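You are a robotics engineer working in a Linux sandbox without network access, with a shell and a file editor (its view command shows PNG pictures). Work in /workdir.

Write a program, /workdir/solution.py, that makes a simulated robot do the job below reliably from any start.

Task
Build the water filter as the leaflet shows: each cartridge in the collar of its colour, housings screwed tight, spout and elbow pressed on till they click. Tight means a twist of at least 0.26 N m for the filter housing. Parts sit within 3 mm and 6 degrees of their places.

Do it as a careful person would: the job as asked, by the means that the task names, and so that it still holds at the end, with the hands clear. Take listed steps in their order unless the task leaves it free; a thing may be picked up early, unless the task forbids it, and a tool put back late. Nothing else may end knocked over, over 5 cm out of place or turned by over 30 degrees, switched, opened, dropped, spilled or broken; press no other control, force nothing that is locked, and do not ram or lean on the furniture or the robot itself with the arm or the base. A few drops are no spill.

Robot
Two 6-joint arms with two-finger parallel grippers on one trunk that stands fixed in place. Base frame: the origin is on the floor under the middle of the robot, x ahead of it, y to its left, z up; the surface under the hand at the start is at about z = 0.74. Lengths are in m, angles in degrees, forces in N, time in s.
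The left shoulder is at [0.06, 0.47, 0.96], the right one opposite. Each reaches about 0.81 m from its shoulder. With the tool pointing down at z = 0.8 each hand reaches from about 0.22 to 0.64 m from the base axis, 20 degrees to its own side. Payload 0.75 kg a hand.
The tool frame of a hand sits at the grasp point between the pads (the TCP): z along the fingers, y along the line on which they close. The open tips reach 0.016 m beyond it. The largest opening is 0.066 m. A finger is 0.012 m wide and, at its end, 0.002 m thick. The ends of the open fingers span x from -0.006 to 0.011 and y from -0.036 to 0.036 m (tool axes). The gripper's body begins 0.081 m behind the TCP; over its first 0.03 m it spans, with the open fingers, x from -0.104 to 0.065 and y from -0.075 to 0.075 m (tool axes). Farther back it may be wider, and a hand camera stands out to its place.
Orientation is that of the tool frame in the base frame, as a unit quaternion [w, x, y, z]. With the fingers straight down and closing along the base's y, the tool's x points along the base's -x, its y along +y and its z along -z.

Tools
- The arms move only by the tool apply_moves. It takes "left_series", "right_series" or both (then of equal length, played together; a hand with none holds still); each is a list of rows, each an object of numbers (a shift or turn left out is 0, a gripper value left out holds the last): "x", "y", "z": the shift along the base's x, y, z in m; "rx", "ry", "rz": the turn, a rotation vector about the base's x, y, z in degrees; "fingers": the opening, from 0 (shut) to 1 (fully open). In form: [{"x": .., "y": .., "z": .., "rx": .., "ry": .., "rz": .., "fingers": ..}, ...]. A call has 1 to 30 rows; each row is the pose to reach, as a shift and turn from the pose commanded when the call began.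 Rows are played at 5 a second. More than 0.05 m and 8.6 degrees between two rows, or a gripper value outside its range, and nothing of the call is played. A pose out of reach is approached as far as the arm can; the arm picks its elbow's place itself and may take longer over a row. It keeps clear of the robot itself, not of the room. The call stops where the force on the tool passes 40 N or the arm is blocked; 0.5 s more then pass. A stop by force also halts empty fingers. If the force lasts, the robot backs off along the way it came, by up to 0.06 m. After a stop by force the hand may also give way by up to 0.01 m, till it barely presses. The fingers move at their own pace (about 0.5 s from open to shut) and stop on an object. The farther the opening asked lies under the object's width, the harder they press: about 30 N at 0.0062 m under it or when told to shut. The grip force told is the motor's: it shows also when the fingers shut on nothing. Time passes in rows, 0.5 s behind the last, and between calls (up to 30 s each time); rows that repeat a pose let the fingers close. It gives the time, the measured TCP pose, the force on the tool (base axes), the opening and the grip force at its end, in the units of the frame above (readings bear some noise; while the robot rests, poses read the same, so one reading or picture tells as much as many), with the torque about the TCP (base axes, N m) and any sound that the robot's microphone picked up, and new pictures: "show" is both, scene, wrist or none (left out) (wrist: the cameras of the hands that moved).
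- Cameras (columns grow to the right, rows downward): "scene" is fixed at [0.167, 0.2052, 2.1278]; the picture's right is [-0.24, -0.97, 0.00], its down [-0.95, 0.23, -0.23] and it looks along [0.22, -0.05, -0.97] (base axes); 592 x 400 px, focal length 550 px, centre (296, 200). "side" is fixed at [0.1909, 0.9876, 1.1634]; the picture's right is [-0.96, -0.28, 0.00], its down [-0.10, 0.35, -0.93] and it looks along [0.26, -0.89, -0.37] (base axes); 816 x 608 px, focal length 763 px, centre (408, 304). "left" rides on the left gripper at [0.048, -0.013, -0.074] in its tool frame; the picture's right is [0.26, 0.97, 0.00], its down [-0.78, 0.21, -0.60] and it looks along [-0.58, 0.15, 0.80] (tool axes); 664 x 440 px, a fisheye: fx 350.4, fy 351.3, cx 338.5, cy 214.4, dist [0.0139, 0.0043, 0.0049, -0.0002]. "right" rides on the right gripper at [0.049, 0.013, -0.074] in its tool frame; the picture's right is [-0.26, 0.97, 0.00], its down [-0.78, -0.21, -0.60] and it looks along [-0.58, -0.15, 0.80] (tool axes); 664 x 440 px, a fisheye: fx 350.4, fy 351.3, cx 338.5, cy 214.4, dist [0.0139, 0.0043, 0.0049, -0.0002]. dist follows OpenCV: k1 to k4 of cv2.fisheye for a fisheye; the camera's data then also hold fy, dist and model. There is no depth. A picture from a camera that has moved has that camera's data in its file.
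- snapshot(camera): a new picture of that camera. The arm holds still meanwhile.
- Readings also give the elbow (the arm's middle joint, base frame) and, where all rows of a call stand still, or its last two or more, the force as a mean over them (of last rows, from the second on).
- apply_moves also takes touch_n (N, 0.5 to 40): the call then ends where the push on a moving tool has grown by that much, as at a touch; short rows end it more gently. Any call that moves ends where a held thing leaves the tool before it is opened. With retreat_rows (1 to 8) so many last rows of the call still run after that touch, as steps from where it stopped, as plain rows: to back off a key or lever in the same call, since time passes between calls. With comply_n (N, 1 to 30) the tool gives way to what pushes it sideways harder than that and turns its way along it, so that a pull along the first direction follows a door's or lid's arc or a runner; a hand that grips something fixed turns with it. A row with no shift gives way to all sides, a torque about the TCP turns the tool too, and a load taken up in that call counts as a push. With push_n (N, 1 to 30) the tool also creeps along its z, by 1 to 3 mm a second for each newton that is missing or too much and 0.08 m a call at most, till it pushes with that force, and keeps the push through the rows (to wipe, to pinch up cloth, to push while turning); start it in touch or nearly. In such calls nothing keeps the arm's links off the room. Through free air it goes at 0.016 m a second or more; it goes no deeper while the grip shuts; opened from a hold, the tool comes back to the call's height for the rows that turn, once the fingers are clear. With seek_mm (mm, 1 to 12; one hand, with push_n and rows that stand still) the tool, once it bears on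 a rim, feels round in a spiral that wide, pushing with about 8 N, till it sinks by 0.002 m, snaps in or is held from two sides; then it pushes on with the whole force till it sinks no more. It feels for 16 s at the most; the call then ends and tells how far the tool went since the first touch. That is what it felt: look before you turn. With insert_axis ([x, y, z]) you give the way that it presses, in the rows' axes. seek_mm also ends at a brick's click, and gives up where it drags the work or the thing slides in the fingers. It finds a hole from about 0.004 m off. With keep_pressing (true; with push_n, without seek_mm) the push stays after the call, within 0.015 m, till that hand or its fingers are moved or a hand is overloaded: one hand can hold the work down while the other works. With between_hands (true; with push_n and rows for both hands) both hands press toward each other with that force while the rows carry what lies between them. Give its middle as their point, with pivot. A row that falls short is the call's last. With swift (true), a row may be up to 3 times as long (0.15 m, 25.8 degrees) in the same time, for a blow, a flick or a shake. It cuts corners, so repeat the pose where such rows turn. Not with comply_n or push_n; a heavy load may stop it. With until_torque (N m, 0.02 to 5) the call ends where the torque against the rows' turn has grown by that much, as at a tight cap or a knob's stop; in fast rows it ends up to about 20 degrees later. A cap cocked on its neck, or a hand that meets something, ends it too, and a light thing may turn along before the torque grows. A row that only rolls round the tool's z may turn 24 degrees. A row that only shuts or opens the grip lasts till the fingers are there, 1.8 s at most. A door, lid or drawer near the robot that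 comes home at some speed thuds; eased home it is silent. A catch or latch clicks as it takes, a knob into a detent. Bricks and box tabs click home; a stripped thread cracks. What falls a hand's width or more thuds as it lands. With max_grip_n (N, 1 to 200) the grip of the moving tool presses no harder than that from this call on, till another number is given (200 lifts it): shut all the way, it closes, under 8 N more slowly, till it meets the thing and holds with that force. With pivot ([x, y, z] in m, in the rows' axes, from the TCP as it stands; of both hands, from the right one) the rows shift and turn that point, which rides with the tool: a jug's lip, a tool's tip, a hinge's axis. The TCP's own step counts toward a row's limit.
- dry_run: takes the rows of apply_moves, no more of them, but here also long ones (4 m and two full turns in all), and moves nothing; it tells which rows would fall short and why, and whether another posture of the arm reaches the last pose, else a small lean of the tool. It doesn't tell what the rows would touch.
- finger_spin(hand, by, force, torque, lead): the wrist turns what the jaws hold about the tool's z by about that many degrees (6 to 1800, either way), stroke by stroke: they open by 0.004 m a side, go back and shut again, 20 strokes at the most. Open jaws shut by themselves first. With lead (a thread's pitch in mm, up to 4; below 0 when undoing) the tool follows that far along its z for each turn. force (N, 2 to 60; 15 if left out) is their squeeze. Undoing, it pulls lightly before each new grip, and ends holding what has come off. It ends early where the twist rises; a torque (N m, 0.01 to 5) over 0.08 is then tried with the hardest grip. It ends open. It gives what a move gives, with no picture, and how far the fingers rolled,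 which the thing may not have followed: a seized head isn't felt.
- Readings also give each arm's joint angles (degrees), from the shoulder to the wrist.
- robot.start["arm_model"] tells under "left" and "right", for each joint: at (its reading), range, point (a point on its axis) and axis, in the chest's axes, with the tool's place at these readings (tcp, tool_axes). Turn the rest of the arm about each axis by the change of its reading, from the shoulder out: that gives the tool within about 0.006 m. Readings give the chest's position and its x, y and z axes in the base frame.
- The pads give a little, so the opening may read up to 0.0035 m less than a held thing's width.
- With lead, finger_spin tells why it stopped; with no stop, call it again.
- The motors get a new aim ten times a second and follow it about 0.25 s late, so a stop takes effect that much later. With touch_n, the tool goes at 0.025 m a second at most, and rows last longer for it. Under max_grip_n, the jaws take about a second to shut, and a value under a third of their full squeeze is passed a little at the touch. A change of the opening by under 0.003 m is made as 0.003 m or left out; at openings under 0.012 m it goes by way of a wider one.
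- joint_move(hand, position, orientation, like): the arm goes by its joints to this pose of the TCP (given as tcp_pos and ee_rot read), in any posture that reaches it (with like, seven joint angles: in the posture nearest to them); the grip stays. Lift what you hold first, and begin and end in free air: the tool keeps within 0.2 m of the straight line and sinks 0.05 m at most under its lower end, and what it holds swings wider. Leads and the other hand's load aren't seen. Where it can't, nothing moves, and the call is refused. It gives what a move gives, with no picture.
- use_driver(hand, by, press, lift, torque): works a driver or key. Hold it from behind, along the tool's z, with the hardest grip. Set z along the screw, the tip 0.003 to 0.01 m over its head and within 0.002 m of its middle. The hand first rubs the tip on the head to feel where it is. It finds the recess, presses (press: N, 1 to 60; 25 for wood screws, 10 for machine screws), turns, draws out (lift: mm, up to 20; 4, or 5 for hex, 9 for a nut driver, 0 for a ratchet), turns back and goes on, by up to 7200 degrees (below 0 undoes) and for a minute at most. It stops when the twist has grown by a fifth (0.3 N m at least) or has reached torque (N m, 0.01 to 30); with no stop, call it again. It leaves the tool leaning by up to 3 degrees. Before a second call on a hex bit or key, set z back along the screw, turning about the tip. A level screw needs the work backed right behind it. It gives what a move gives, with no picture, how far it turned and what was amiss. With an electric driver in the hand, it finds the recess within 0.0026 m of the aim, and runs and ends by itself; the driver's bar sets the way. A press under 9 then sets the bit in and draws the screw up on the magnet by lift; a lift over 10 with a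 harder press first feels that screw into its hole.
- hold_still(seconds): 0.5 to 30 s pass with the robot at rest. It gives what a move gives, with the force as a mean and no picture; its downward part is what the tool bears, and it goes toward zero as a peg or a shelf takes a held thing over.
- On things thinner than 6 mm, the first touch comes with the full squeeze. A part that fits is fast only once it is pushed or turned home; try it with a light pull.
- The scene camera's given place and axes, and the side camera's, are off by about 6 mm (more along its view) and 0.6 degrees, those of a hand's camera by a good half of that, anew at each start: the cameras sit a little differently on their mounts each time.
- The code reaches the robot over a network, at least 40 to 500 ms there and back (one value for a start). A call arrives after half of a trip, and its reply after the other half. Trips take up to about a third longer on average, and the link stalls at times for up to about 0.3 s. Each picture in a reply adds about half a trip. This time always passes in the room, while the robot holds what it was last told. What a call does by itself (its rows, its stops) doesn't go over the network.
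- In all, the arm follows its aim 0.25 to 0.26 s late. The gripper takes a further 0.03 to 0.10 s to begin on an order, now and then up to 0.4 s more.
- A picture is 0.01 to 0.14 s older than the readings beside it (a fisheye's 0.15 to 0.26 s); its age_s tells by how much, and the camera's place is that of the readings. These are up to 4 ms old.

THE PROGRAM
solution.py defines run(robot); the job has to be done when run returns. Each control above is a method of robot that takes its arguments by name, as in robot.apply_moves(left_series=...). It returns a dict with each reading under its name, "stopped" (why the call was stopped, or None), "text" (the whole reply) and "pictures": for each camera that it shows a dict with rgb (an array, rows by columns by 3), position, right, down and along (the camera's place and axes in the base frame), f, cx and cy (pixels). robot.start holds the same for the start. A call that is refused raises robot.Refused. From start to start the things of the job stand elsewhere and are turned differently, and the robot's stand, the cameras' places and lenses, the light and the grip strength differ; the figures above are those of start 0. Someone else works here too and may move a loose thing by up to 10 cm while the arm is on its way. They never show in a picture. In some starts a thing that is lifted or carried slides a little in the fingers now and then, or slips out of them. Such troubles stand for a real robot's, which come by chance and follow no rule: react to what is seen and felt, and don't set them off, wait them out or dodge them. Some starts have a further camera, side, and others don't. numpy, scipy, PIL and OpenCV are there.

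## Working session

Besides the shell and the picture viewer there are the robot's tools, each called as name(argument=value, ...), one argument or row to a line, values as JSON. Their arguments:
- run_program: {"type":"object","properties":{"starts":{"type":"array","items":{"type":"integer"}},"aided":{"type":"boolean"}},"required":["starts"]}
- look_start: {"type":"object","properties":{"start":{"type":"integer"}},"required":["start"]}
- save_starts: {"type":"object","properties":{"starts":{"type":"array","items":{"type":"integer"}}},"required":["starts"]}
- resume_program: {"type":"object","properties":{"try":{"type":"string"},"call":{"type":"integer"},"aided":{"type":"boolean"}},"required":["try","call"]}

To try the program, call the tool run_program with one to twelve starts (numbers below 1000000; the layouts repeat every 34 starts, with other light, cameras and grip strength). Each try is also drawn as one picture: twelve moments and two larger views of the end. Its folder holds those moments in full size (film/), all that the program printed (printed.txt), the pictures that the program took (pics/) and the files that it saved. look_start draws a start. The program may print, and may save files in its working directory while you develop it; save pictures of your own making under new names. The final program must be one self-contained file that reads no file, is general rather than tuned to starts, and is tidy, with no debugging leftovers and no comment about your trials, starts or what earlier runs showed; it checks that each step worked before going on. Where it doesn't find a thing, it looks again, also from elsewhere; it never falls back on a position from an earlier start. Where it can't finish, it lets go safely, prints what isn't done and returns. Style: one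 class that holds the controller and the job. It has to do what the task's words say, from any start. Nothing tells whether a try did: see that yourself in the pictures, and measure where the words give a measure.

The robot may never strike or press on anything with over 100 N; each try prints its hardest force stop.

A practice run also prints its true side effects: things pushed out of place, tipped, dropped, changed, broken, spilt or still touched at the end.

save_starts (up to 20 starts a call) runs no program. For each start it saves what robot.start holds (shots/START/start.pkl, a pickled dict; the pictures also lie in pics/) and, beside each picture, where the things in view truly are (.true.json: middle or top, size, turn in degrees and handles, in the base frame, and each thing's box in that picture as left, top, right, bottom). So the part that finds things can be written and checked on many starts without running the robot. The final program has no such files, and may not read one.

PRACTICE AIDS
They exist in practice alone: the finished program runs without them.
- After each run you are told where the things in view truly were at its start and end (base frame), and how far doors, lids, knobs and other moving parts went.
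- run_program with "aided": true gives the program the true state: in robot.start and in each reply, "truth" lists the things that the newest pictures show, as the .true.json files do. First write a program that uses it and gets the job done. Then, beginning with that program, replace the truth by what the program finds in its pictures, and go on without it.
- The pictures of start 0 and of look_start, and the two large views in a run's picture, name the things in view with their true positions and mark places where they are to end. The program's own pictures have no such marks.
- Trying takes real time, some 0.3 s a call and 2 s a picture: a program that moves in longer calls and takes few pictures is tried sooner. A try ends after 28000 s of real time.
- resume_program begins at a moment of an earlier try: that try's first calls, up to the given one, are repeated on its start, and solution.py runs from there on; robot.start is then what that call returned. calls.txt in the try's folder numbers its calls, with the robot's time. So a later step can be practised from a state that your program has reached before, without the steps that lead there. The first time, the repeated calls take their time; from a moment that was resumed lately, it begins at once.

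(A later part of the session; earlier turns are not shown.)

run_program(
  starts=[1,2,3],
  aided=true,
)

```text
start 1: the program crashed; ended at 175 s after 55 calls; force stops 0; side effects: none; picture: runs/021_start1/film.png
truly, at the start (base frame, m): filter base middle [0.389, 0.071, 0.763], turned -88.0 degrees; housing seal middle [0.279, 0.287, 0.743], turned 21.0 degrees; sediment cartridge middle [0.568, 0.158, 0.795], turned -52.0 degrees; centring ring middle [0.267, 0.178, 0.746], turned -56.0 degrees; housing seal middle [0.388, 0.384, 0.743], turned -83.0 degrees; carbon cartridge middle [0.497, 0.143, 0.795], turned -157.0 degrees; centring ring middle [0.291, -0.015, 0.746], turned 86.0 degrees; housing seal middle [0.259, 0.087, 0.743], turned -61.0 degrees; resin cartridge middle [0.548, 0.239, 0.795], turned 58.0 degrees; centring ring middle [0.454, -0.23, 0.746], turned -8.0 degrees; filter housing middle [0.503, 0.023, 0.798], turned 82.0 degrees; filter housing middle [0.577, -0.257, 0.798], turned -170.0 degrees; filter housing middle [0.557, -0.125, 0.798], turned -130.0 degrees; inlet elbow middle [0.471, 0.282, 0.755], turned -89.0 degrees; swivel spout middle [0.38, -0.203, 0.752], turned 92.0 degrees; spout holder middle [0.395, -0.159, 0.751], turned -88.0 degrees
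truly, at the end (base frame, m): filter base middle [0.389, 0.071, 0.763], turned -88.0 degrees; housing seal middle [0.279, 0.287, 0.743], turned 21.0 degrees; sediment cartridge middle [0.568, 0.158, 0.795], turned -52.0 degrees; centring ring middle [0.267, 0.178, 0.746], turned -56.0 degrees; housing seal middle [0.388, 0.384, 0.743], turned -83.0 degrees; carbon cartridge middle [0.497, 0.143, 0.795], turned -157.0 degrees; centring ring middle [0.291, -0.015, 0.746], turned 86.0 degrees; housing seal middle [0.259, 0.087, 0.743], turned -61.0 degrees; resin cartridge middle [0.548, 0.239, 0.795], turned 58.0 degrees; centring ring middle [0.454, -0.23, 0.746], turned -8.0 degrees; filter housing middle [0.503, 0.023, 0.798], turned 82.0 degrees; filter housing middle [0.577, -0.257, 0.798], turned -170.0 degrees; filter housing middle [0.557, -0.125, 0.798], turned -130.0 degrees; inlet elbow middle [0.471, 0.282, 0.755], turned -89.0 degrees; swivel spout middle [0.38, -0.203, 0.752], turned 92.0 degrees; spout holder middle [0.395, -0.159, 0.751], turned -88.0 degrees
Traceback (most recent call last):
  File "solution.py", line 1482, in run
    try: j.run()
         ~~~~~^^
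  File "solution.py", line 1396, in run
    stage()
    ~~~~~^^
  File "solution.py", line 1377, in build
    self.assemble()
    ~~~~~~~~~~~~~^^
  File "solution.py", line 1387, in assemble
    self.advance(parts)
    ~~~~~~~~~~~~^^^^^^^
  File "solution.py", line 1458, in advance
    def advance(s,parts): s.dump(); super().advance(parts)
                                    ~~~~~~~~~~~~~~~^^^^^^^
  File "solution.py", line 1349, in advance
    arm = self.fetch(other or part, aside=bool(other))
  File "solution.py", line 1207, in fetch
    return self.pick(part, picks, here + there)
           ~~~~~~~~~^^^^^^^^^^^^^^^^^^^^^^^^^^^
  File "solution.py", line 1184, in pick
    self.take(self.arms[side], part, part.turns[picks[side, grip].argmin()] @ part.holds[grip])
    ~~~~~~~~~^^^^^^^^^^^^^^^^^^^^^^^^^^^^^^^^^^^^^^^^^^^^^^^^^^^^^^^^^^^^^^^^^^^^^^^^^^^^^^^^^^
  File "solution.py", line 1461, in take
    T=part.pose@hold; L('TAKE',part.name,arm.hand,'slot',part.slot,'tilt %.0f'%(np.arccos(-T[2,2].clip(-1,1))/DEG*np.sign(1e-3-T[2,0])),'z%.0f'%(apply(hold,PAD)[2]/MM),(backward(arm,T)/DEG).round()); super().take(arm,part,hold); L('TOOK w%.1f'%(arm.opening/MM),s.true(part))
                                                                                                                                                                                                        ~~~~~~~~~~~~^^^^^^^^^^^^^^^
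  File "solution.py", line 1165, in take
    self.go(arm, tool, tool[:3, 2], 1 if part.mounted else 1.6)
    ~~~~~~~^^^^^^^^^^^^^^^^^^^^^^^^^^^^^^^^^^^^^^^^^^^^^^^^^^^^
  File "solution.py", line 1444, in go
    n=s.robot.n; super().go(arm,goal,*o); f=inv(arm.hold) if arm.load else frame(PAD); L('go',s.robot.n-n,gap(goal@f,arm.pose@f)/UNITS)
                 ~~~~~~~~~~^^^^^^^^^^^^^
TypeError: FilterBuilder.go() takes 4 positional arguments but 5 were given

start 2: the program crashed; ended at 177 s after 53 calls; force stops 0; side effects: none; picture: runs/021_start2/film.png
truly, at the start (base frame, m): filter base middle [0.459, 0.104, 0.763], turned -88.0 degrees; housing seal middle [0.341, 0.406, 0.743], turned -105.0 degrees; sediment cartridge middle [0.568, 0.318, 0.795], turned 88.0 degrees; centring ring middle [0.343, 0.137, 0.746], turned -102.0 degrees; housing seal middle [0.324, 0.237, 0.743], turned -84.0 degrees; carbon cartridge middle [0.551, 0.399, 0.795], turned -113.0 degrees; centring ring middle [0.329, -0.042, 0.746], turned 153.0 degrees; housing seal middle [0.289, 0.325, 0.743], turned -88.0 degrees; resin cartridge middle [0.436, 0.317, 0.795], turned -106.0 degrees; centring ring middle [0.384, -0.214, 0.746], turned -116.0 degrees; filter housing middle [0.576, 0.214, 0.798], turned -114.0 degrees; filter housing middle [0.619, 0.019, 0.798], turned -121.0 degrees; filter housing middle [0.571, -0.21, 0.798], turned 109.0 degrees; inlet elbow middle [0.355, 0.314, 0.755], turned -53.0 degrees; swivel spout middle [0.381, -0.178, 0.752], turned 77.0 degrees; knurled clamp nut middle [0.393, -0.285, 0.753], turned -90.0 degrees
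truly, at the end (base frame, m): filter base middle [0.459, 0.104, 0.763], turned -88.0 degrees; housing seal middle [0.341, 0.406, 0.743], turned -105.0 degrees; sediment cartridge middle [0.568, 0.318, 0.795], turned 88.0 degrees; centring ring middle [0.343, 0.137, 0.746], turned -102.0 degrees; housing seal middle [0.324, 0.237, 0.743], turned -84.0 degrees; carbon cartridge middle [0.551, 0.399, 0.795], turned -113.0 degrees; centring ring middle [0.329, -0.042, 0.746], turned 153.0 degrees; housing seal middle [0.289, 0.325, 0.743], turned -88.0 degrees; resin cartridge middle [0.436, 0.317, 0.795], turned -106.0 degrees; centring ring middle [0.384, -0.214, 0.746], turned -116.0 degrees; filter housing middle [0.576, 0.214, 0.798], turned -114.0 degrees; filter housing middle [0.619, 0.019, 0.798], turned -121.0 degrees; filter housing middle [0.571, -0.21, 0.798], turned 109.0 degrees; inlet elbow middle [0.355, 0.314, 0.755], turned -53.0 degrees; swivel spout middle [0.381, -0.178, 0.752], turned 77.0 degrees; tall thumb nut middle [0.328, 0.483, 0.775], turned -90.0 degrees
Traceback (most recent call last):
  File "solution.py", line 1482, in run
    try: j.run()
         ~~~~~^^
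  File "solution.py", line 1396, in run
    stage()
    ~~~~~^^
  File "solution.py", line 1377, in build
    self.assemble()
    ~~~~~~~~~~~~~^^
  File "solution.py", line 1387, in assemble
    self.advance(parts)
    ~~~~~~~~~~~~^^^^^^^
  File "solution.py", line 1458, in advance
    def advance(s,parts): s.dump(); super().advance(parts)
                                    ~~~~~~~~~~~~~~~^^^^^^^
  File "solution.py", line 1349, in advance
    arm = self.fetch(other or part, aside=bool(other))
  File "solution.py", line 1207, in fetch
    return self.pick(part, picks, here + there)
           ~~~~~~~~~^^^^^^^^^^^^^^^^^^^^^^^^^^^
  File "solution.py", line 1184, in pick
    self.take(self.arms[side], part, part.turns[picks[side, grip].argmin()] @ part.holds[grip])
    ~~~~~~~~~^^^^^^^^^^^^^^^^^^^^^^^^^^^^^^^^^^^^^^^^^^^^^^^^^^^^^^^^^^^^^^^^^^^^^^^^^^^^^^^^^^
  File "solution.py", line 1461, in take
    T=part.pose@hold; L('TAKE',part.name,arm.hand,'slot',part.slot,'tilt %.0f'%(np.arccos(-T[2,2].clip(-1,1))/DEG*np.sign(1e-3-T[2,0])),'z%.0f'%(apply(hold,PAD)[2]/MM),(backward(arm,T)/DEG).round()); super().take(arm,part,hold); L('TOOK w%.1f'%(arm.opening/MM),s.true(part))
                                                                                                                                                                                                        ~~~~~~~~~~~~^^^^^^^^^^^^^^^
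  File "solution.py", line 1165, in take
    self.go(arm, tool, tool[:3, 2], 1 if part.mounted else 1.6)
    ~~~~~~~^^^^^^^^^^^^^^^^^^^^^^^^^^^^^^^^^^^^^^^^^^^^^^^^^^^^
  File "solution.py", line 1444, in go
    n=s.robot.n; super().go(arm,goal,*o); f=inv(arm.hold) if arm.load else frame(PAD); L('go',s.robot.n-n,gap(goal@f,arm.pose@f)/UNITS)
                 ~~~~~~~~~~^^^^^^^^^^^^^
TypeError: FilterBuilder.go() takes 4 positional arguments but 5 were given

start 3: the program crashed; ended at 158 s after 54 calls; force stops 0; side effects: none; picture: runs/021_start3/film.png
truly, at the start (base frame, m): filter base middle [0.446, 0.151, 0.763], turned -96.0 degrees; housing seal middle [0.468, 0.378, 0.743], turned 21.0 degrees; sediment cartridge middle [0.317, 0.366, 0.795], turned 68.0 degrees; centring ring middle [0.45, -0.179, 0.746], turned 133.0 degrees; housing seal middle [0.295, 0.272, 0.743], turned -51.0 degrees; carbon cartridge middle [0.631, 0.068, 0.795], turned -29.0 degrees; centring ring middle [0.306, 0.044, 0.746], turned -9.0 degrees; housing seal middle [0.316, 0.138, 0.743], turned -130.0 degrees; resin cartridge middle [0.603, 0.382, 0.795], turned 150.0 degrees; centring ring middle [0.324, -0.111, 0.746], turned 119.0 degrees; filter housing middle [0.596, 0.151, 0.798], turned 144.0 degrees; filter housing middle [0.559, -0.222, 0.798], turned -93.0 degrees; filter housing middle [0.647, -0.116, 0.798], turned 30.0 degrees; inlet elbow middle [0.631, 0.312, 0.755], turned 1.0 degrees; swivel spout middle [0.517, -0.135, 0.749], turned 85.0 degrees; spout holder middle [0.473, -0.092, 0.751], turned -92.0 degrees
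truly, at the end (base frame, m): filter base middle [0.446, 0.151, 0.763], turned -96.0 degrees; housing seal middle [0.468, 0.378, 0.743], turned 21.0 degrees; sediment cartridge middle [0.317, 0.366, 0.795], turned 68.0 degrees; centring ring middle [0.45, -0.179, 0.746], turned 133.0 degrees; housing seal middle [0.295, 0.272, 0.743], turned -51.0 degrees; carbon cartridge middle [0.631, 0.068, 0.795], turned -29.0 degrees; centring ring middle [0.306, 0.044, 0.746], turned -9.0 degrees; housing seal middle [0.316, 0.138, 0.743], turned -130.0 degrees; resin cartridge middle [0.603, 0.382, 0.795], turned 150.0 degrees; centring ring middle [0.324, -0.111, 0.746], turned 119.0 degrees; filter housing middle [0.596, 0.151, 0.798], turned 144.0 degrees; filter housing middle [0.559, -0.222, 0.798], turned -93.0 degrees; filter housing middle [0.647, -0.116, 0.798], turned 30.0 degrees; inlet elbow middle [0.631, 0.312, 0.755], turned 1.0 degrees; swivel spout middle [0.517, -0.135, 0.749], turned 85.0 degrees; tall thumb nut middle [0.328, 0.483, 0.775], turned -90.0 degrees
Traceback (most recent call last):
  File "solution.py", line 1482, in run
    try: j.run()
         ~~~~~^^
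  File "solution.py", line 1396, in run
    stage()
    ~~~~~^^
  File "solution.py", line 1377, in build
    self.assemble()
    ~~~~~~~~~~~~~^^
  File "solution.py", line 1387, in assemble
    self.advance(parts)
    ~~~~~~~~~~~~^^^^^^^
  File "solution.py", line 1458, in advance
    def advance(s,parts): s.dump(); super().advance(parts)
                                    ~~~~~~~~~~~~~~~^^^^^^^
  File "solution.py", line 1349, in advance
    arm = self.fetch(other or part, aside=bool(other))
  File "solution.py", line 1207, in fetch
    return self.pick(part, picks, here + there)
           ~~~~~~~~~^^^^^^^^^^^^^^^^^^^^^^^^^^^
  File "solution.py", line 1184, in pick
    self.take(self.arms[side], part, part.turns[picks[side, grip].argmin()] @ part.holds[grip])
    ~~~~~~~~~^^^^^^^^^^^^^^^^^^^^^^^^^^^^^^^^^^^^^^^^^^^^^^^^^^^^^^^^^^^^^^^^^^^^^^^^^^^^^^^^^^
  File "solution.py", line 1461, in take
    T=part.pose@hold; L('TAKE',part.name,arm.hand,'slot',part.slot,'tilt %.0f'%(np.arccos(-T[2,2].clip(-1,1))/DEG*np.sign(1e-3-T[2,0])),'z%.0f'%(apply(hold,PAD)[2]/MM),(backward(arm,T)/DEG).round()); super().take(arm,part,hold); L('TOOK w%.1f'%(arm.opening/MM),s.true(part))
                                                                                                                                                                                                        ~~~~~~~~~~~~^^^^^^^^^^^^^^^
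  File "solution.py", line 1165, in take
    self.go(arm, tool, tool[:3, 2], 1 if part.mounted else 1.6)
    ~~~~~~~^^^^^^^^^^^^^^^^^^^^^^^^^^^^^^^^^^^^^^^^^^^^^^^^^^^^
  File "solution.py", line 1444, in go
    n=s.robot.n; super().go(arm,goal,*o); f=inv(arm.hold) if arm.load else frame(PAD); L('go',s.robot.n-n,gap(goal@f,arm.pose@f)/UNITS)
                 ~~~~~~~~~~^^^^^^^^^^^^^
TypeError: FilterBuilder.go() takes 4 positional arguments but 5 were given
```

```bash
cd /workdir && wc -l src/*.py dev/*.py && cat src/e_ctrl.py
```

```text
   173 src/a_geom.py
    36 src/b_shapes.py
   256 src/c_vision.py
   127 src/d_arm.py
    67 src/dd_parts.py
   745 src/e_ctrl.py
   121 dev/a_geom0.py
    45 dev/base0.py
    26 dev/col.py
    31 dev/e1.py
    39 dev/e2.py
    14 dev/ed.py
    23 dev/kin0.py
    22 dev/lay.py
    45 dev/lib.py
    16 dev/mont.py
    40 dev/p1.py
    80 dev/proxy.py
    14 dev/reach.py
    18 dev/rect.py
    11 dev/t1.py
    14 dev/t10.py
    16 dev/t11.py
    10 dev/t12.py
    12 dev/t13.py
    17 dev/t14.py
     9 dev/t15.py
    17 dev/t16.py
    13 dev/t17.py
    22 dev/t18.py
    10 dev/t19.py
     8 dev/t2.py
    14 dev/t20.py
    21 dev/t21.py
    13 dev/t22.py
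    24 dev/t23.py
    19 dev/t24.py
     7 dev/t25.py
    12 dev/t3.py
    47 dev/t30.py
     6 dev/t31.py
    27 dev/t4.py
    25 dev/t5.py
    21 dev/t6.py
    42 dev/t7.py
    11 dev/t8.py
    32 dev/t9.py
    17 dev/tune.py
     8 dev/v.py
    91 dev/v0.py
     5 dev/x1.py
    19 dev/x2.py
    14 dev/x3.py
    30 dev/xb.py
  2602 total


# ---------------------------------------------------------------- controller and job

class FilterBuilder:
    """Drives the two arms and builds the water filter with them."""

    def __init__(self, robot):
        self.robot = robot
        self.arms = [SimpleNamespace(hand=hand, errors=np.zeros(15), table_colour=None,
                                     sights=[], tips=[], load=None, hold=None) for hand in SIDES]
        self.clicked = False
        self.note(robot.start)
        for arm in self.arms:
            arm.mount = inv(arm.pose) @ camera_pose(robot.start["pictures"][arm.hand])
            arm.aim = arm.read - droop(arm.read)
        self.active = self.arms[0]
        self.steps = leaflet()
        self.parts = sum(self.steps, [])
        self.base = self.scene = self.scene_pose = self.danger = self.bounds = None
        self.views, self.failed = [], []

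    # ------------------------------------------------------------ moving

    def note(self, reply):
        for arm in self.arms:
            axes = Rotation.from_quat(np.roll(reply[arm.hand + "_ee_rot"], -1)).as_matrix()
            self.note_pose(arm, frame(reply[arm.hand + "_tcp_pos"], axes))
            arm.opening, arm.twist = reply[arm.hand + "_grip_width"], reply[arm.hand + "_moment"][2]
        for sound in re.findall("snap|click|pop", str(reply.get("heard"))):
            self.clicked = sound != "pop"
        return reply

    def note_pose(self, arm, pose):
        arm.read = backward(arm, moved(pose, arm.errors[6:9]))
        arm.pose = forward(arm, arm.read + arm.errors[:6])

    def send(self, arm, rows, **options):
        return self.note(self.robot.apply_moves(**{arm.hand + "_series": rows}, **options))

    def drive(self, arm, aims, opening=None, **options):
        """Command these joint angles in turn; tells whether all was played."""
        commands = [forward(arm, arm.aim)]
        for last, aim in zip([arm.aim] + aims, aims):
            for step in np.linspace(last, aim, int(abs(aim - last).max() / (10 * DEG)) + 2)[1:]:
                commands += line(commands[-1], forward(arm, step), 0.049, 8.5 * DEG)
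        fingers = {} if opening is None else {"fingers": min(opening / WIDEST, 1.0)}
        for first in range(0, len(commands) - 1, 30):
            origin, *batch = commands[first:first + 31]
            ways = [gap(origin, pose) / [1, 1, 1, DEG, DEG, DEG] for pose in batch]
            reply = self.send(arm, [dict(zip(ROW_KEYS, way.tolist()), **fingers) for way in ways], **options)
            if reply["stopped"] or "out of reach" in reply["text"]:
                arm.aim = arm.read - droop(arm.read) / 2
                return False
        arm.aim = aims[-1]
        return True

    def play(self, arm, poses, opening=None, push=None, **options):
        """Take the true tool through these poses, allowing for the errors, droop and friction of the joints.

        A push is given, in newtons downward, wherever the tool may be held back.
        """
        joints, aims = arm.read, []
        lead = np.clip(arm.aim + droop(joints) - joints, -friction(joints), friction(joints))
        for wanted in np.array(follow(arm, joints, poses)) - arm.errors[:6]:
            turning = abs(wanted - joints) > 0.08 * DEG
            lead = np.where(turning, friction(wanted) * np.sign(wanted - joints), lead)
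            joints = np.where(turning, wanted, joints)
            aims.append(wanted + lead - droop(wanted) - (push or 0) * give(arm, wanted))
        played = self.drive(arm, aims + aims[-1:], opening, **options)
        if played and push is None:
            arm.aim = arm.aim + 0.5 * (arm.read - wanted)
        return played

    def go(self, arm, goal, onward, within):
        """Creep up to a pose with every joint turning the way that leads on in this direction.

        What counts is the foot of the held part, if there is one: it has to come within so many millimetres.
        """
        joints, foot = backward(arm, goal), inv(arm.hold) if arm.load else frame(PAD)
        senses = np.where(backward(arm, moved(goal, 0.01 * onward)) - joints < -1e-3, -DEG, DEG)
        limits = UNITS * [within, within, 1.2, 0.8, 0.8, 1.5]
        effects = np.array([gap(goal @ foot, forward(arm, joints + step) @ foot) / limits for step in np.diag(senses)])
        short = [forward(arm, joints - lag * senses) for lag in (0.7, 0.15)]
        for count in range(12):
            if count % 4:
                steps = nnls(np.vstack([effects.T, np.eye(6)]), np.append(miss, np.zeros(6)))[0]
                self.drive(arm, [arm.aim + senses * steps.clip(max=0.5)])
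            elif not self.play(arm, line(arm.pose, short[0], 0.02) + short):
                raise RuntimeError(f"the {arm.hand} hand was held up")
            miss = gap(arm.pose @ foot, goal @ foot) / limits
            if norm(miss) < 1 + 0.05 * count:
                break

    def go(self, arm, goal, onward):
        """Come to rest at a pose with every joint turning the way that leads on in this direction."""
        joints = backward(arm, goal)
        senses = np.where(backward(arm, moved(goal, 0.01 * onward)) - joints < -1e-3, -1, 1)
        before = forward(arm, joints - 0.6 * DEG * senses)
        for _ in range(3):
            self.play(arm, line(arm.pose, before, 0.02) + [before, goal])
            if norm(gap(arm.pose, goal)[:3] * [1, 1, 0.6]) < MM:
                break

    def fly(self, arm, goal, opening=None):
        """Go up, across above everything on the table, and down to the goal."""
        points = np.vstack([finger_points(WIDEST), HAND_BODY])
        if arm.load:
            points = np.vstack([points, apply(inv(arm.hold), skin(arm.load.shape))])
        tops = [apply(pose, skin(shape))[:, 2].max() for shape, pose in self.things(arm.load)]
        floor = max(tops + [TABLE + 0.12]) + 0.025

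        def clear(pose):
            return raised(arm, pose, floor - (points @ pose[2, :3]).min())

        def climb(pose):
            steps = [raised(arm, pose, z) for z in np.arange(pose[2, 3], clear(pose)[2, 3], 0.035)]
            return follow(arm, backward(arm, pose), steps + [clear(pose)])

        rise, fall = climb(arm.pose), climb(goal)
        count = int(max(abs(fall[-1] - rise[-1]) / DEG / [3.5, 4, 6, 7, 7, 7])) + 2
        across = [clear(forward(arm, joints)) for joints in np.linspace(rise[-1], fall[-1], count)[1:-1]]
        rise, fall = ([forward(arm, joints) for joints in path] for path in (rise[1:], fall[::-1]))
        return self.play(arm, rise + across + fall, opening)

    def park(self, arm):
        yaw = SIDES[arm.hand] * 50 * DEG
        spot = frame(shoulder(arm) + 0.3 * level(yaw) + 0.12 * Z, pointing(yaw, 0))
        if not any(norm(gap(arm.pose, spot)[:3]) < 0.04 or self.fly(arm, spot) for _ in range(3)):
            raise RuntimeError(f"the {arm.hand} arm can't be parked")

    def travel(self, arm, goal, opening=None):
        """Bring a hand to a pose, with the other one out of its way."""
        self.active = arm
        self.park(self.arms[arm is self.arms[0]])
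        for _ in range(2):
            arrived = self.fly(arm, goal, opening)
            self.check_load(arm)
            if arrived:
                return
        raise RuntimeError(f"the {arm.hand} arm was stopped on its way")

    def set_fingers(self, arm, opening, squeeze=200):
        self.send(arm, [{"fingers": min(opening / WIDEST, 1.0)}], max_grip_n=squeeze)

    def check_load(self, arm):
        part = arm.load
        if part and arm.opening < max(part.width - 0.008, 0.002):
            part.pose, part.lost, part.mounted, arm.load = arm.pose @ inv(arm.hold), True, False, None
            raise RuntimeError(f"the {part.name} isn't in the fingers")

    # ------------------------------------------------------------ looking

    def things(self, but=None):
        """Shape and pose of everything whose place is known."""
        known = [(part.shape, part.pose) for part in self.parts if not part.lost and part is not but]
        return known if self.base is None else known + [(BASE + SLAB, self.base)]

    def screens(self, views, point, but):
        """The things that may hide from these views what is near a point."""
        rays = np.vstack([np.linspace(view.pose[:3, 3], point, 20) for view in views])
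        return [(shape, pose) for shape, pose in self.things(but) if distance(shape, pose, rays).min() < 0.06]

    def look(self, arm):
        """A view from a hand's camera, with the fingers left out."""
        picture = self.robot.snapshot(camera=arm.hand)["pictures"][arm.hand]
        self.note_pose(arm, camera_pose(picture) @ inv(arm.mount))
        view = make_view(picture, arm.pose @ camera_mount(arm), arm.table_colour)
        arm.table_colour = view.table_colour
        for side, piece in itertools.product((1, -1), FINGER_PIECES):
            cover(view, apply(arm.pose, (piece + Y * arm.opening / 2) * [1, side, 1]))
        return view

    def viewpoint(self, arm, target, away, roll=0, aside=0, least_tilt=10):
        """A pose from which the hand's camera sees the target clear of the fingers."""
        yaw = heading(target - shoulder(arm)) + aside * DEG
        for extra, tilt in itertools.product((0, 0.05, 0.1, 0.2, 0.3), range(least_tilt, 70, 5)):
            axes = pointing(yaw, tilt * DEG) @ rot(roll * DEG * Z)
            eye = target - (away + extra) * axes @ unit(arm.mount[:3, 2] + 0.7 * Z)
            pose = frame(eye - axes @ arm.mount[:3, 3], axes)
            if reaches(arm, pose) and apply(pose, [PAD, *HAND_BODY])[:, 2].min() > TABLE + 0.17:
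                return pose
        raise RuntimeError(f"the {arm.hand} camera can't be brought to bear")

    def inspect(self, target, away=0.27, *posture):
        """A close view of a place, from the nearer hand."""
        arm = min(self.arms, key=lambda arm: norm(target - shoulder(arm)) - 0.12 * (arm is self.active))
        self.travel(arm, self.viewpoint(arm, target, away, *posture), WIDEST)
        self.views.append(self.look(arm))
        return self.views[-1]

    def overview(self):
        """The overhead view with both arms parked, and with all known things left out."""
        if self.scene is None:
            for arm in self.arms:
                self.park(arm)
            self.scene = self.robot.snapshot(camera="scene")["pictures"]["scene"]
        view = make_view(self.scene, camera_pose(self.scene) if self.scene_pose is None else self.scene_pose)
        for shape, pose in self.things():
            for piece in shape:
                cover(view, apply(pose, skin([piece], spacing=1)))
        return view

    def find_base(self):
        """Find the base, and learn from it the errors of the arms and of the overhead camera."""
        overview = self.overview()
        for target in (None, BENCH + 0.15 * Y, BENCH - 0.25 * Y):
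            view = overview if target is None else self.inspect(target, 0.4)
            (_, self.base), = search(view, BASE + SLAB, turns(120), BENCH, BENCH_REACH, margin=0.004, step=0.0025)
            if self.calibrate():
                rests = frame(axes=self.base[:3, :3]) @ spins(np.arange(-2, 2.1, 0.5) * DEG)
                (_, seen), = search(overview, BASE + SLAB, rests, self.base[:3, 3], 0.04, margin=0.004)
                self.scene_pose = moved(overview.pose, gap(seen, self.base)[:3])
                return
        raise RuntimeError("the base can't be found")

    def calibrate(self):
        """Look at the base with each arm in several postures; tells whether both saw enough of it."""
        for arm in self.arms:
            arm.sights = []
        for arm in self.arms[::-1]:
            for roll, aside, tilt in ((-75, 25, 25), (-70, -30, 35), (0, 0, 5), (70, 30, 30), (75, -20, 15)):
                self.travel(arm, self.viewpoint(arm, self.base[:3, 3], 0.27, roll, aside, tilt))
                view = self.look(arm)
                rests = frame(axes=self.base[:3, :3]) @ spins(np.arange(-9, 10, 3) * DEG)
                (_, pose), = search(view, BASE, rests, self.base[:3, 3], 0.06)
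                pose, support = fit([view], BASE, pose, [30, 30, 30, 10, 10, 10], spans=(12, 8, 4, 2.5))
                if support > 0.6:
                    arm.sights.append((arm.read, inv(pose) @ view.pose, view))
                    if len(arm.tips) < 3:
                        arm.tips.append(find_fingers(view.picture, arm.mount, arm.opening, arm.table_colour))
                    self.solve_errors()
        self.views = [view for arm in self.arms for _, _, view in arm.sights]
        return all(len(arm.sights) >= 3 for arm in self.arms)

    def solve_errors(self):
        """Fit the errors of both arms and the place of the base to all sightings."""
        first = self.base

        def misfit(state):
            self.base, terms = moved(first, [*state[30:32] * 0.01, 0], state[32] * DEG * Z), [state]
            for arm, errors in zip(self.arms, state[:30].reshape(2, 15) * ERROR_SPREAD):
                arm.errors = errors
                arm.pose, mount = forward(arm, arm.read + errors[:6]), camera_mount(arm)
                for read, eye, view in arm.sights:
                    view.pose = forward(arm, read + errors[:6]) @ mount
                    terms.append(gap(view.pose, self.base @ eye) / UNITS / np.repeat([0.6, 0.15], 3))
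                if arm.tips:
                    terms += [apply(mount, np.median(arm.tips, 0)) / (0.4 * MM)] * 4
            return np.concatenate(terms)

        start = np.concatenate([arm.errors / ERROR_SPREAD for arm in self.arms] + [np.zeros(3)])
        misfit(least_squares(misfit, start, loss="soft_l1", ftol=1e-5).x)

    def match(self, views, part, pose, spread):
        """Fit a part to some views; the spread is that of its place, its height, its tilt and its yaw."""
        middle = apply(pose, part.middle)
        return fit(views, part.shape, pose, np.repeat(spread, [2, 1, 2, 1]), self.screens(views, middle, part),
< truncated lines 315-503 >
... rests[crowding < np.inf], crowding[crowding < np.inf]
            lying = self.costs(part, poses, part.holds)
            first = here[..., None] + (lying if grips is part.holds else self.costs(part, poses, grips))
            second = (there[..., None] + lying).min((0, 1)).clip(max=50)
            total = crowding + first.min((0, 1)) + (second if part.fitting else second.min())
            if total.min() < best[0]:
                best = total.min(), poses[total.argmin()], first[..., total.argmin()]
        return best

    def choose(self, parts):
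        """Share the places out among equal parts in the easiest way; gives the part to begin with."""
        if len(parts) == 1 or parts[0].fitting:
            return parts[0]
        picks = np.array([self.pick_costs(part).min(2) for part in parts])
        goals = np.array([self.goal_costs(part, part.holds).min(2) for part in parts])
        table = picks[:, None] + goals + [[0.7 * (arm is not self.active)] for arm in self.arms]
        table = np.minimum(table.min((2, 3)), picks.min((1, 2))[:, None].clip(max=50) + goals.min((1, 2)) + RELAY)
        rows = columns = np.arange(len(parts))
        if parts[0].name == parts[1].name:
            rows, columns = linear_sum_assignment(table.clip(max=99))
            for part, slot in zip(parts, [parts[column].slot for column in columns]):
                part.slot = slot
        return parts[table[rows, columns].argmin()]

    def best_stroke(self, part, angle):
        """The arm and hold that turn a mounted part farthest toward an angle, and how far that is."""
        angles = np.linspace(0, angle, int(abs(angle) / (15 * DEG)) + 2)
        poses, grips = part.pose @ spins(angles), (part.turns[:, None] @ part.holds).reshape(-1, 4, 4)
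        grips = grips[grips[:, 2, 2] < -0.55]
        costs = self.costs(part, poses, grips)
        for arm, table in zip(self.arms, costs):
            joints = backward(arm, (poses @ grips[:, None]).reshape(-1, 4, 4)).reshape(*table.shape, 6)
            table[:, 1:][abs(np.diff(joints, axis=1)).max(2) > 40 * DEG] = np.inf
        costs = np.maximum.accumulate(costs, 2)[..., 1:] + 0.6 * np.ceil(angle / angles[1:])
        if costs.min() == np.inf:
            raise RuntimeError(f"no hand can turn the {part.name}")
        side, grip, last = np.unravel_index(costs.argmin(), costs.shape)
        return self.arms[side], grips[grip], (last + 1) / (len(angles) - 1)

    # ------------------------------------------------------------ handling

    def take(self, arm, part, hold):
        """Look at a part from close by and grip it."""
        planned = part.pose @ hold
        self.failed.append(planned)
        self.travel(arm, planned @ BACKED, WIDEST if part.fitting else part.opening)
        if part.mounted:
            self.check_mounted(arm, part)
        else:
            part.lost, spot = True, below(part, part.pose)
            if not self.recognise(self.look(arm), part, [moved(part.pose, -spot)], spot, 0.012):
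                raise RuntimeError(f"the {part.name} isn't where it was")
        tool = part.pose @ hold
        ground = min(TABLE, apply(part.pose, skin(part.shape))[:, 2].min() - MM * (part.shape is SEAL))
        tool = moved(tool, max(ground - apply(tool, finger_points(part.opening))[:, 2].min(), 0) * Z)
        if norm(gap(planned, tool) / UNITS) > 12:
            raise RuntimeError(f"the {part.name} has shifted")
        if part.fitting:
            self.set_fingers(arm, part.opening)
        self.go(arm, tool, tool[:3, 2], 1 if part.mounted else 1.6)
        self.set_fingers(arm, 0, part.squeeze)
        held = inv(part.pose) @ arm.pose
        arm.load, arm.hold = part, held @ frame(apply(inv(held) @ hold, PAD)[1] * Y)
        if not max(part.width - 0.004, 0.002) < arm.opening < part.width + 0.004:
            self.let_go(arm)
            part.lost = True
            raise RuntimeError(f"the fingers didn't close on the {part.name}")
        self.failed.pop()

    def let_go(self, arm):
        """Open the fingers and back away."""
        part = arm.load
        part.pose, arm.load = arm.pose @ inv(arm.hold), None
        self.set_fingers(arm, part.opening)
        self.play(arm, line(arm.pose, arm.pose @ BACKED, 0.015))

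    def pick(self, part, picks, totals):
        side, grip = np.unravel_index(totals.argmin(), totals.shape)
        self.take(self.arms[side], part, part.turns[picks[side, grip].argmin()] @ part.holds[grip])
        return self.arms[side]

    def lay_down(self, arm, pose):
        part = arm.load
        self.travel(arm, moved(pose, 0.02 * Z) @ arm.hold)
        self.check_hold(arm)
        self.play(arm, line(arm.pose, moved(pose, 0.008 * Z) @ arm.hold, 0.008))
        self.play(arm, line(arm.pose, moved(pose, -MM * Z) @ arm.hold, 0.003), push=0)
        self.let_go(arm)
        part.pose = pose

    def fetch(self, part, aside=False):
        """Take a part up to mount it; or else, or if it is only to be put aside, lay it down in a better place."""
        picks = self.pick_costs(part)
        here, there = picks.min(2), self.goal_costs(part, part.holds).min(2)
        direct = np.inf if aside else (here + there).min()
        if not direct < here.min() + there.min() + RELAY:
            cost, pose, totals = self.free_spot(part, part.holds, here, there.clip(max=50))
            if cost + RELAY < direct:
                return self.lay_down(self.pick(part, picks, totals), pose)
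        if direct == np.inf:
            raise RuntimeError(f"no hand can get at the {part.name}")
        return self.pick(part, picks, here + there)

    def in_the_way(self, part):
        """A loose part that lies on this one or leaves no room to grip it."""
        loose = [other for other in self.parts if other is not part and not other.mounted]
        above = np.vstack([apply(part.pose, skin(part.shape)) + z * Z for z in (0.006, 0.012, 0.02, 0.03)])
        room = [distance(other.shape, other.pose, above).min() for other in loose]
        if loose and (min(room) < 0.003 or self.pick_costs(part).min() == np.inf):
            return loose[np.argmin(room)]
        return None

    def insert(self, arm):
        """Lower the held part into its place, feeling for the way in, and let go of it there."""
        part, side = arm.load, arm is self.arms[1]
        goal = None

        def tool(height, offset=0):
            return moved(self.base @ goal, (height - part.release) * Z + offset) @ arm.hold

        for offset in MM * np.array([0 * X, 0 * X, 1.6 * X, -1.6 * X, 1.6 * Y, -1.6 * Y, 3.2 * X, -3.2 * X]):
            if goal is None or norm(gap(arm.pose, tool(part.entry))[:2]) > 0.02:
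                costs = self.goal_costs(part, arm.hold[None])[int(side), 0]
                if costs.min() == np.inf:
                    break
                goal = self.goals(part)[costs.argmin()]
                self.travel(arm, tool(part.entry + 0.015))
            else:
                self.play(arm, line(arm.pose, moved(arm.pose, gap(arm.pose, tool(part.entry + 0.012))[2] * Z), 0.01))
            self.check_load(arm)
            self.check_hold(arm)
            if norm(gap(arm.pose, tool(part.entry))[:2]) > 0.02:
                continue
            if part.shape is SEAL:
                self.go(arm, tool(part.release), -Z, 0.6)
                return self.let_go(arm)
            offset = rot(heading(arm.pose[:3, 0]) * Z) @ offset
            self.go(arm, tool(part.entry + 0.004, offset), -Z, 0.7)
            for height, step in ((part.entry - 0.008, 0.003), (part.release - 0.001, 0.008)):
                self.play(arm, line(arm.pose, tool(height, offset), step), push=0)
                self.check_load(arm)
                if gap(tool(height), arm.pose)[2] > 0.004:
                    break
            else:
                return self.let_go(arm)
        raise RuntimeError(f"the {part.name} didn't go in")

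    def bed(self, part):
        """Stroke a seal that hangs on its collar's rim down into the collar with the fingertips."""
        for _ in range(4):
            off = self.on_seat(part)
            rim = apply(off, 0.025 * TURNS[:, :3, 1])
            if rim[:, 2].max() < 0.0045:
                return
            inward = 0.06 * rim[rim[:, 2].argmax()] * [-1, -1, 0]
            seat = self.base @ frame([part.slot, 0, part.seat + 0.004] + inward, rot(heading(off[:3, 0]) * Z))
            grips = (TURNS[:, None] @ part.holds).reshape(-1, 4, 4)
            grips = grips[grips[:, :3, 3] @ TURNS[rim[:, 2].argmax(), :3, 1] > 0.023]
            costs = self.costs(part, moved(seat, 0.012 * Z)[None], grips)
            side, grip, _ = np.unravel_index(costs.argmin(), costs.shape)
            arm, last = self.arms[side], seat @ grips[grip]
            over = moved(last, rim[:, 2].max() * Z)
            first = moved(over, self.base[:3, :3] @ (off[:3, 3] * [1, 1, 0] - inward))
            self.travel(arm, first @ BACKED, 0)
            self.go(arm, moved(first, 0.005 * Z), -Z, 1)
            self.play(arm, [first] + line(first, over, MM) + line(over, last, 0.002), push=0)
            self.play(arm, line(arm.pose, last @ BACKED, 0.015))
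            self.set_fingers(arm, WIDEST)
            self.check_mounted(arm, part)
        raise RuntimeError("the seal doesn't lie flat")

    def screw(self, part):
        """Turn a housing stroke by stroke until the twist shows that it is tight."""
        arm, hold, share = self.best_stroke(part, -STROKE)
        self.take(arm, part, hold)
        collar = self.base @ frame([part.slot, 0, 0])
        collar = frame([*collar[:2, 3], part.pose[2, 3]], rot(heading(part.pose[:3, 0]) * Z))
        turned, angle, twists = 0.0, 0.0, None

        def tools(start, end, step, lift=0.0):
            angles = np.linspace(start, end, int(abs(end - start) / step) + 2)[1:]
            return [collar @ frame((lift - min((turned + a) / (2 * np.pi), 2) * PITCH) * Z, rot(-a * Z)) @ hold
                    for a in angles]

        while not twists or (twists[-1] < 0.7 and min(([0] * 4 + twists)[-4:]) < 0.5):
            if turned > 1500 * DEG:
                self.let_go(arm)
                raise RuntimeError("the housing doesn't get tight")
            if angle > share * STROKE - 2 * DEG:
                self.set_fingers(arm, WIDEST)
                self.play(arm, tools(angle, angle, 1, 0.025) + tools(angle, 0, 8 * DEG, 0.025))
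                turned, angle = turned + angle, 0.0
                self.go(arm, tools(0, 0, 1)[0], -Z, 1)
                self.set_fingers(arm, 0)
                self.check_load(arm)
            if twists is not None and (len(twists) < 6 or twists[-1] > 0.4):
                self.play(arm, tools(angle, angle + 2.5 * DEG, 1), push=4)
                angle, twists = angle + 2.5 * DEG, twists + [arm.twist]
            else:
                early = turned + angle < 670 * DEG
                end = min(share * STROKE, 680 * DEG - turned if early else np.inf)
                free = self.play(arm, tools(angle, end, (8 if early else 3) * DEG), push=4, until_torque=0.35)
                reached = -heading((inv(collar) @ arm.pose @ inv(hold))[:3, 0])
                angle, twists = (end, None) if free else (wrap(reached - STROKE / 2) + STROKE / 2, [])
        self.let_go(arm)
        self.check_mounted(arm, part)
        if self.on_seat(part)[2, 3] > 0.003:
            raise RuntimeError("the housing is tight but not down")

    def press(self, part):
        """Swivel a fitting on its stub until it points the right way, and press it on until it clicks."""
        def yaw():
            return wrap(heading((inv(self.base) @ part.pose)[:3, 0]) - np.pi / 2) + np.pi / 2

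        self.clicked = False
        for _ in range(6):
            arm, hold, share = self.best_stroke(part, -yaw())
            self.take(arm, part, hold)
            angles = np.linspace(yaw(), yaw() * (1 - share), int(abs(yaw()) / (7 * DEG)) + 2)[1:]
            poses = list(self.base @ frame([part.slot, 0, part.release]) @ spins(angles) @ arm.hold)
            self.play(arm, poses, push=0)
            if share == 1:
                for force in range(8, 33, 4):
                    self.play(arm, poses[-1:], push=force)
                    if self.clicked:
                        break
                self.play(arm, poses[-1:], part.opening, push=0)
            self.let_go(arm)
            self.check_mounted(arm, part)
            if self.clicked and abs(yaw()) < 3.5 * DEG:
                return
        raise RuntimeError(f"the {part.name} doesn't click home")

    # ------------------------------------------------------------ the job

    def advance(self, parts):
        """Make one move toward having these parts mounted."""
        for part in self.parts:
            if part.lost:
                self.find(part)
        part = next((part for part in parts if part.mounted), None) or self.choose(parts)
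        if not part.mounted:
            other = self.in_the_way(part)
            arm = self.fetch(other or part, aside=bool(other))
            if not arm:
                return
            self.insert(arm)
            self.check_mounted(arm, part)
        if part.shape is SEAL:
            self.bed(part)
        if part.shape is HOUSING:
            self.screw(part)
        if part.fitting:
            self.press(part)
        part.done = True

    def empty_hands(self):
        """Lay down on a free spot whatever is still held."""
        for arm in self.arms:
            part = arm.load
            if part and not part.mounted:
                here = np.array([[0 if other is arm else np.inf] for other in self.arms])
                there = self.goal_costs(part, part.holds).min(2).clip(max=50)
                _, pose, _ = self.free_spot(part, arm.hold[None], here, there)
                self.lay_down(arm, part.pose if pose is None else pose)
            elif part:
                self.let_go(arm)

    def build(self):
        self.find_base()
        self.survey()
        self.assemble()

    def assemble(self):
        for step in self.steps:
            for _ in range(14):
                parts = [part for part in step if not part.done]
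                if not parts:
                    break
                try:
                    self.empty_hands()
                    self.advance(parts)
                except (RuntimeError, self.robot.Refused) as trouble:
                    print(f"Trying again: {trouble}.")
            else:
                raise RuntimeError("too many tries")

    def run(self):
        for stage in (self.build, self.empty_hands, lambda: [self.park(arm) for arm in self.arms]):
            try:
                stage()
            except (RuntimeError, self.robot.Refused) as trouble:
                print(f"Stopped: {trouble}.")
        missing = [part.name for part in self.parts if not part.done]
        print("Not mounted: " + ", ".join(missing) if missing else "The water filter is built.")


def run(robot):
    FilterBuilder(robot).run()
```

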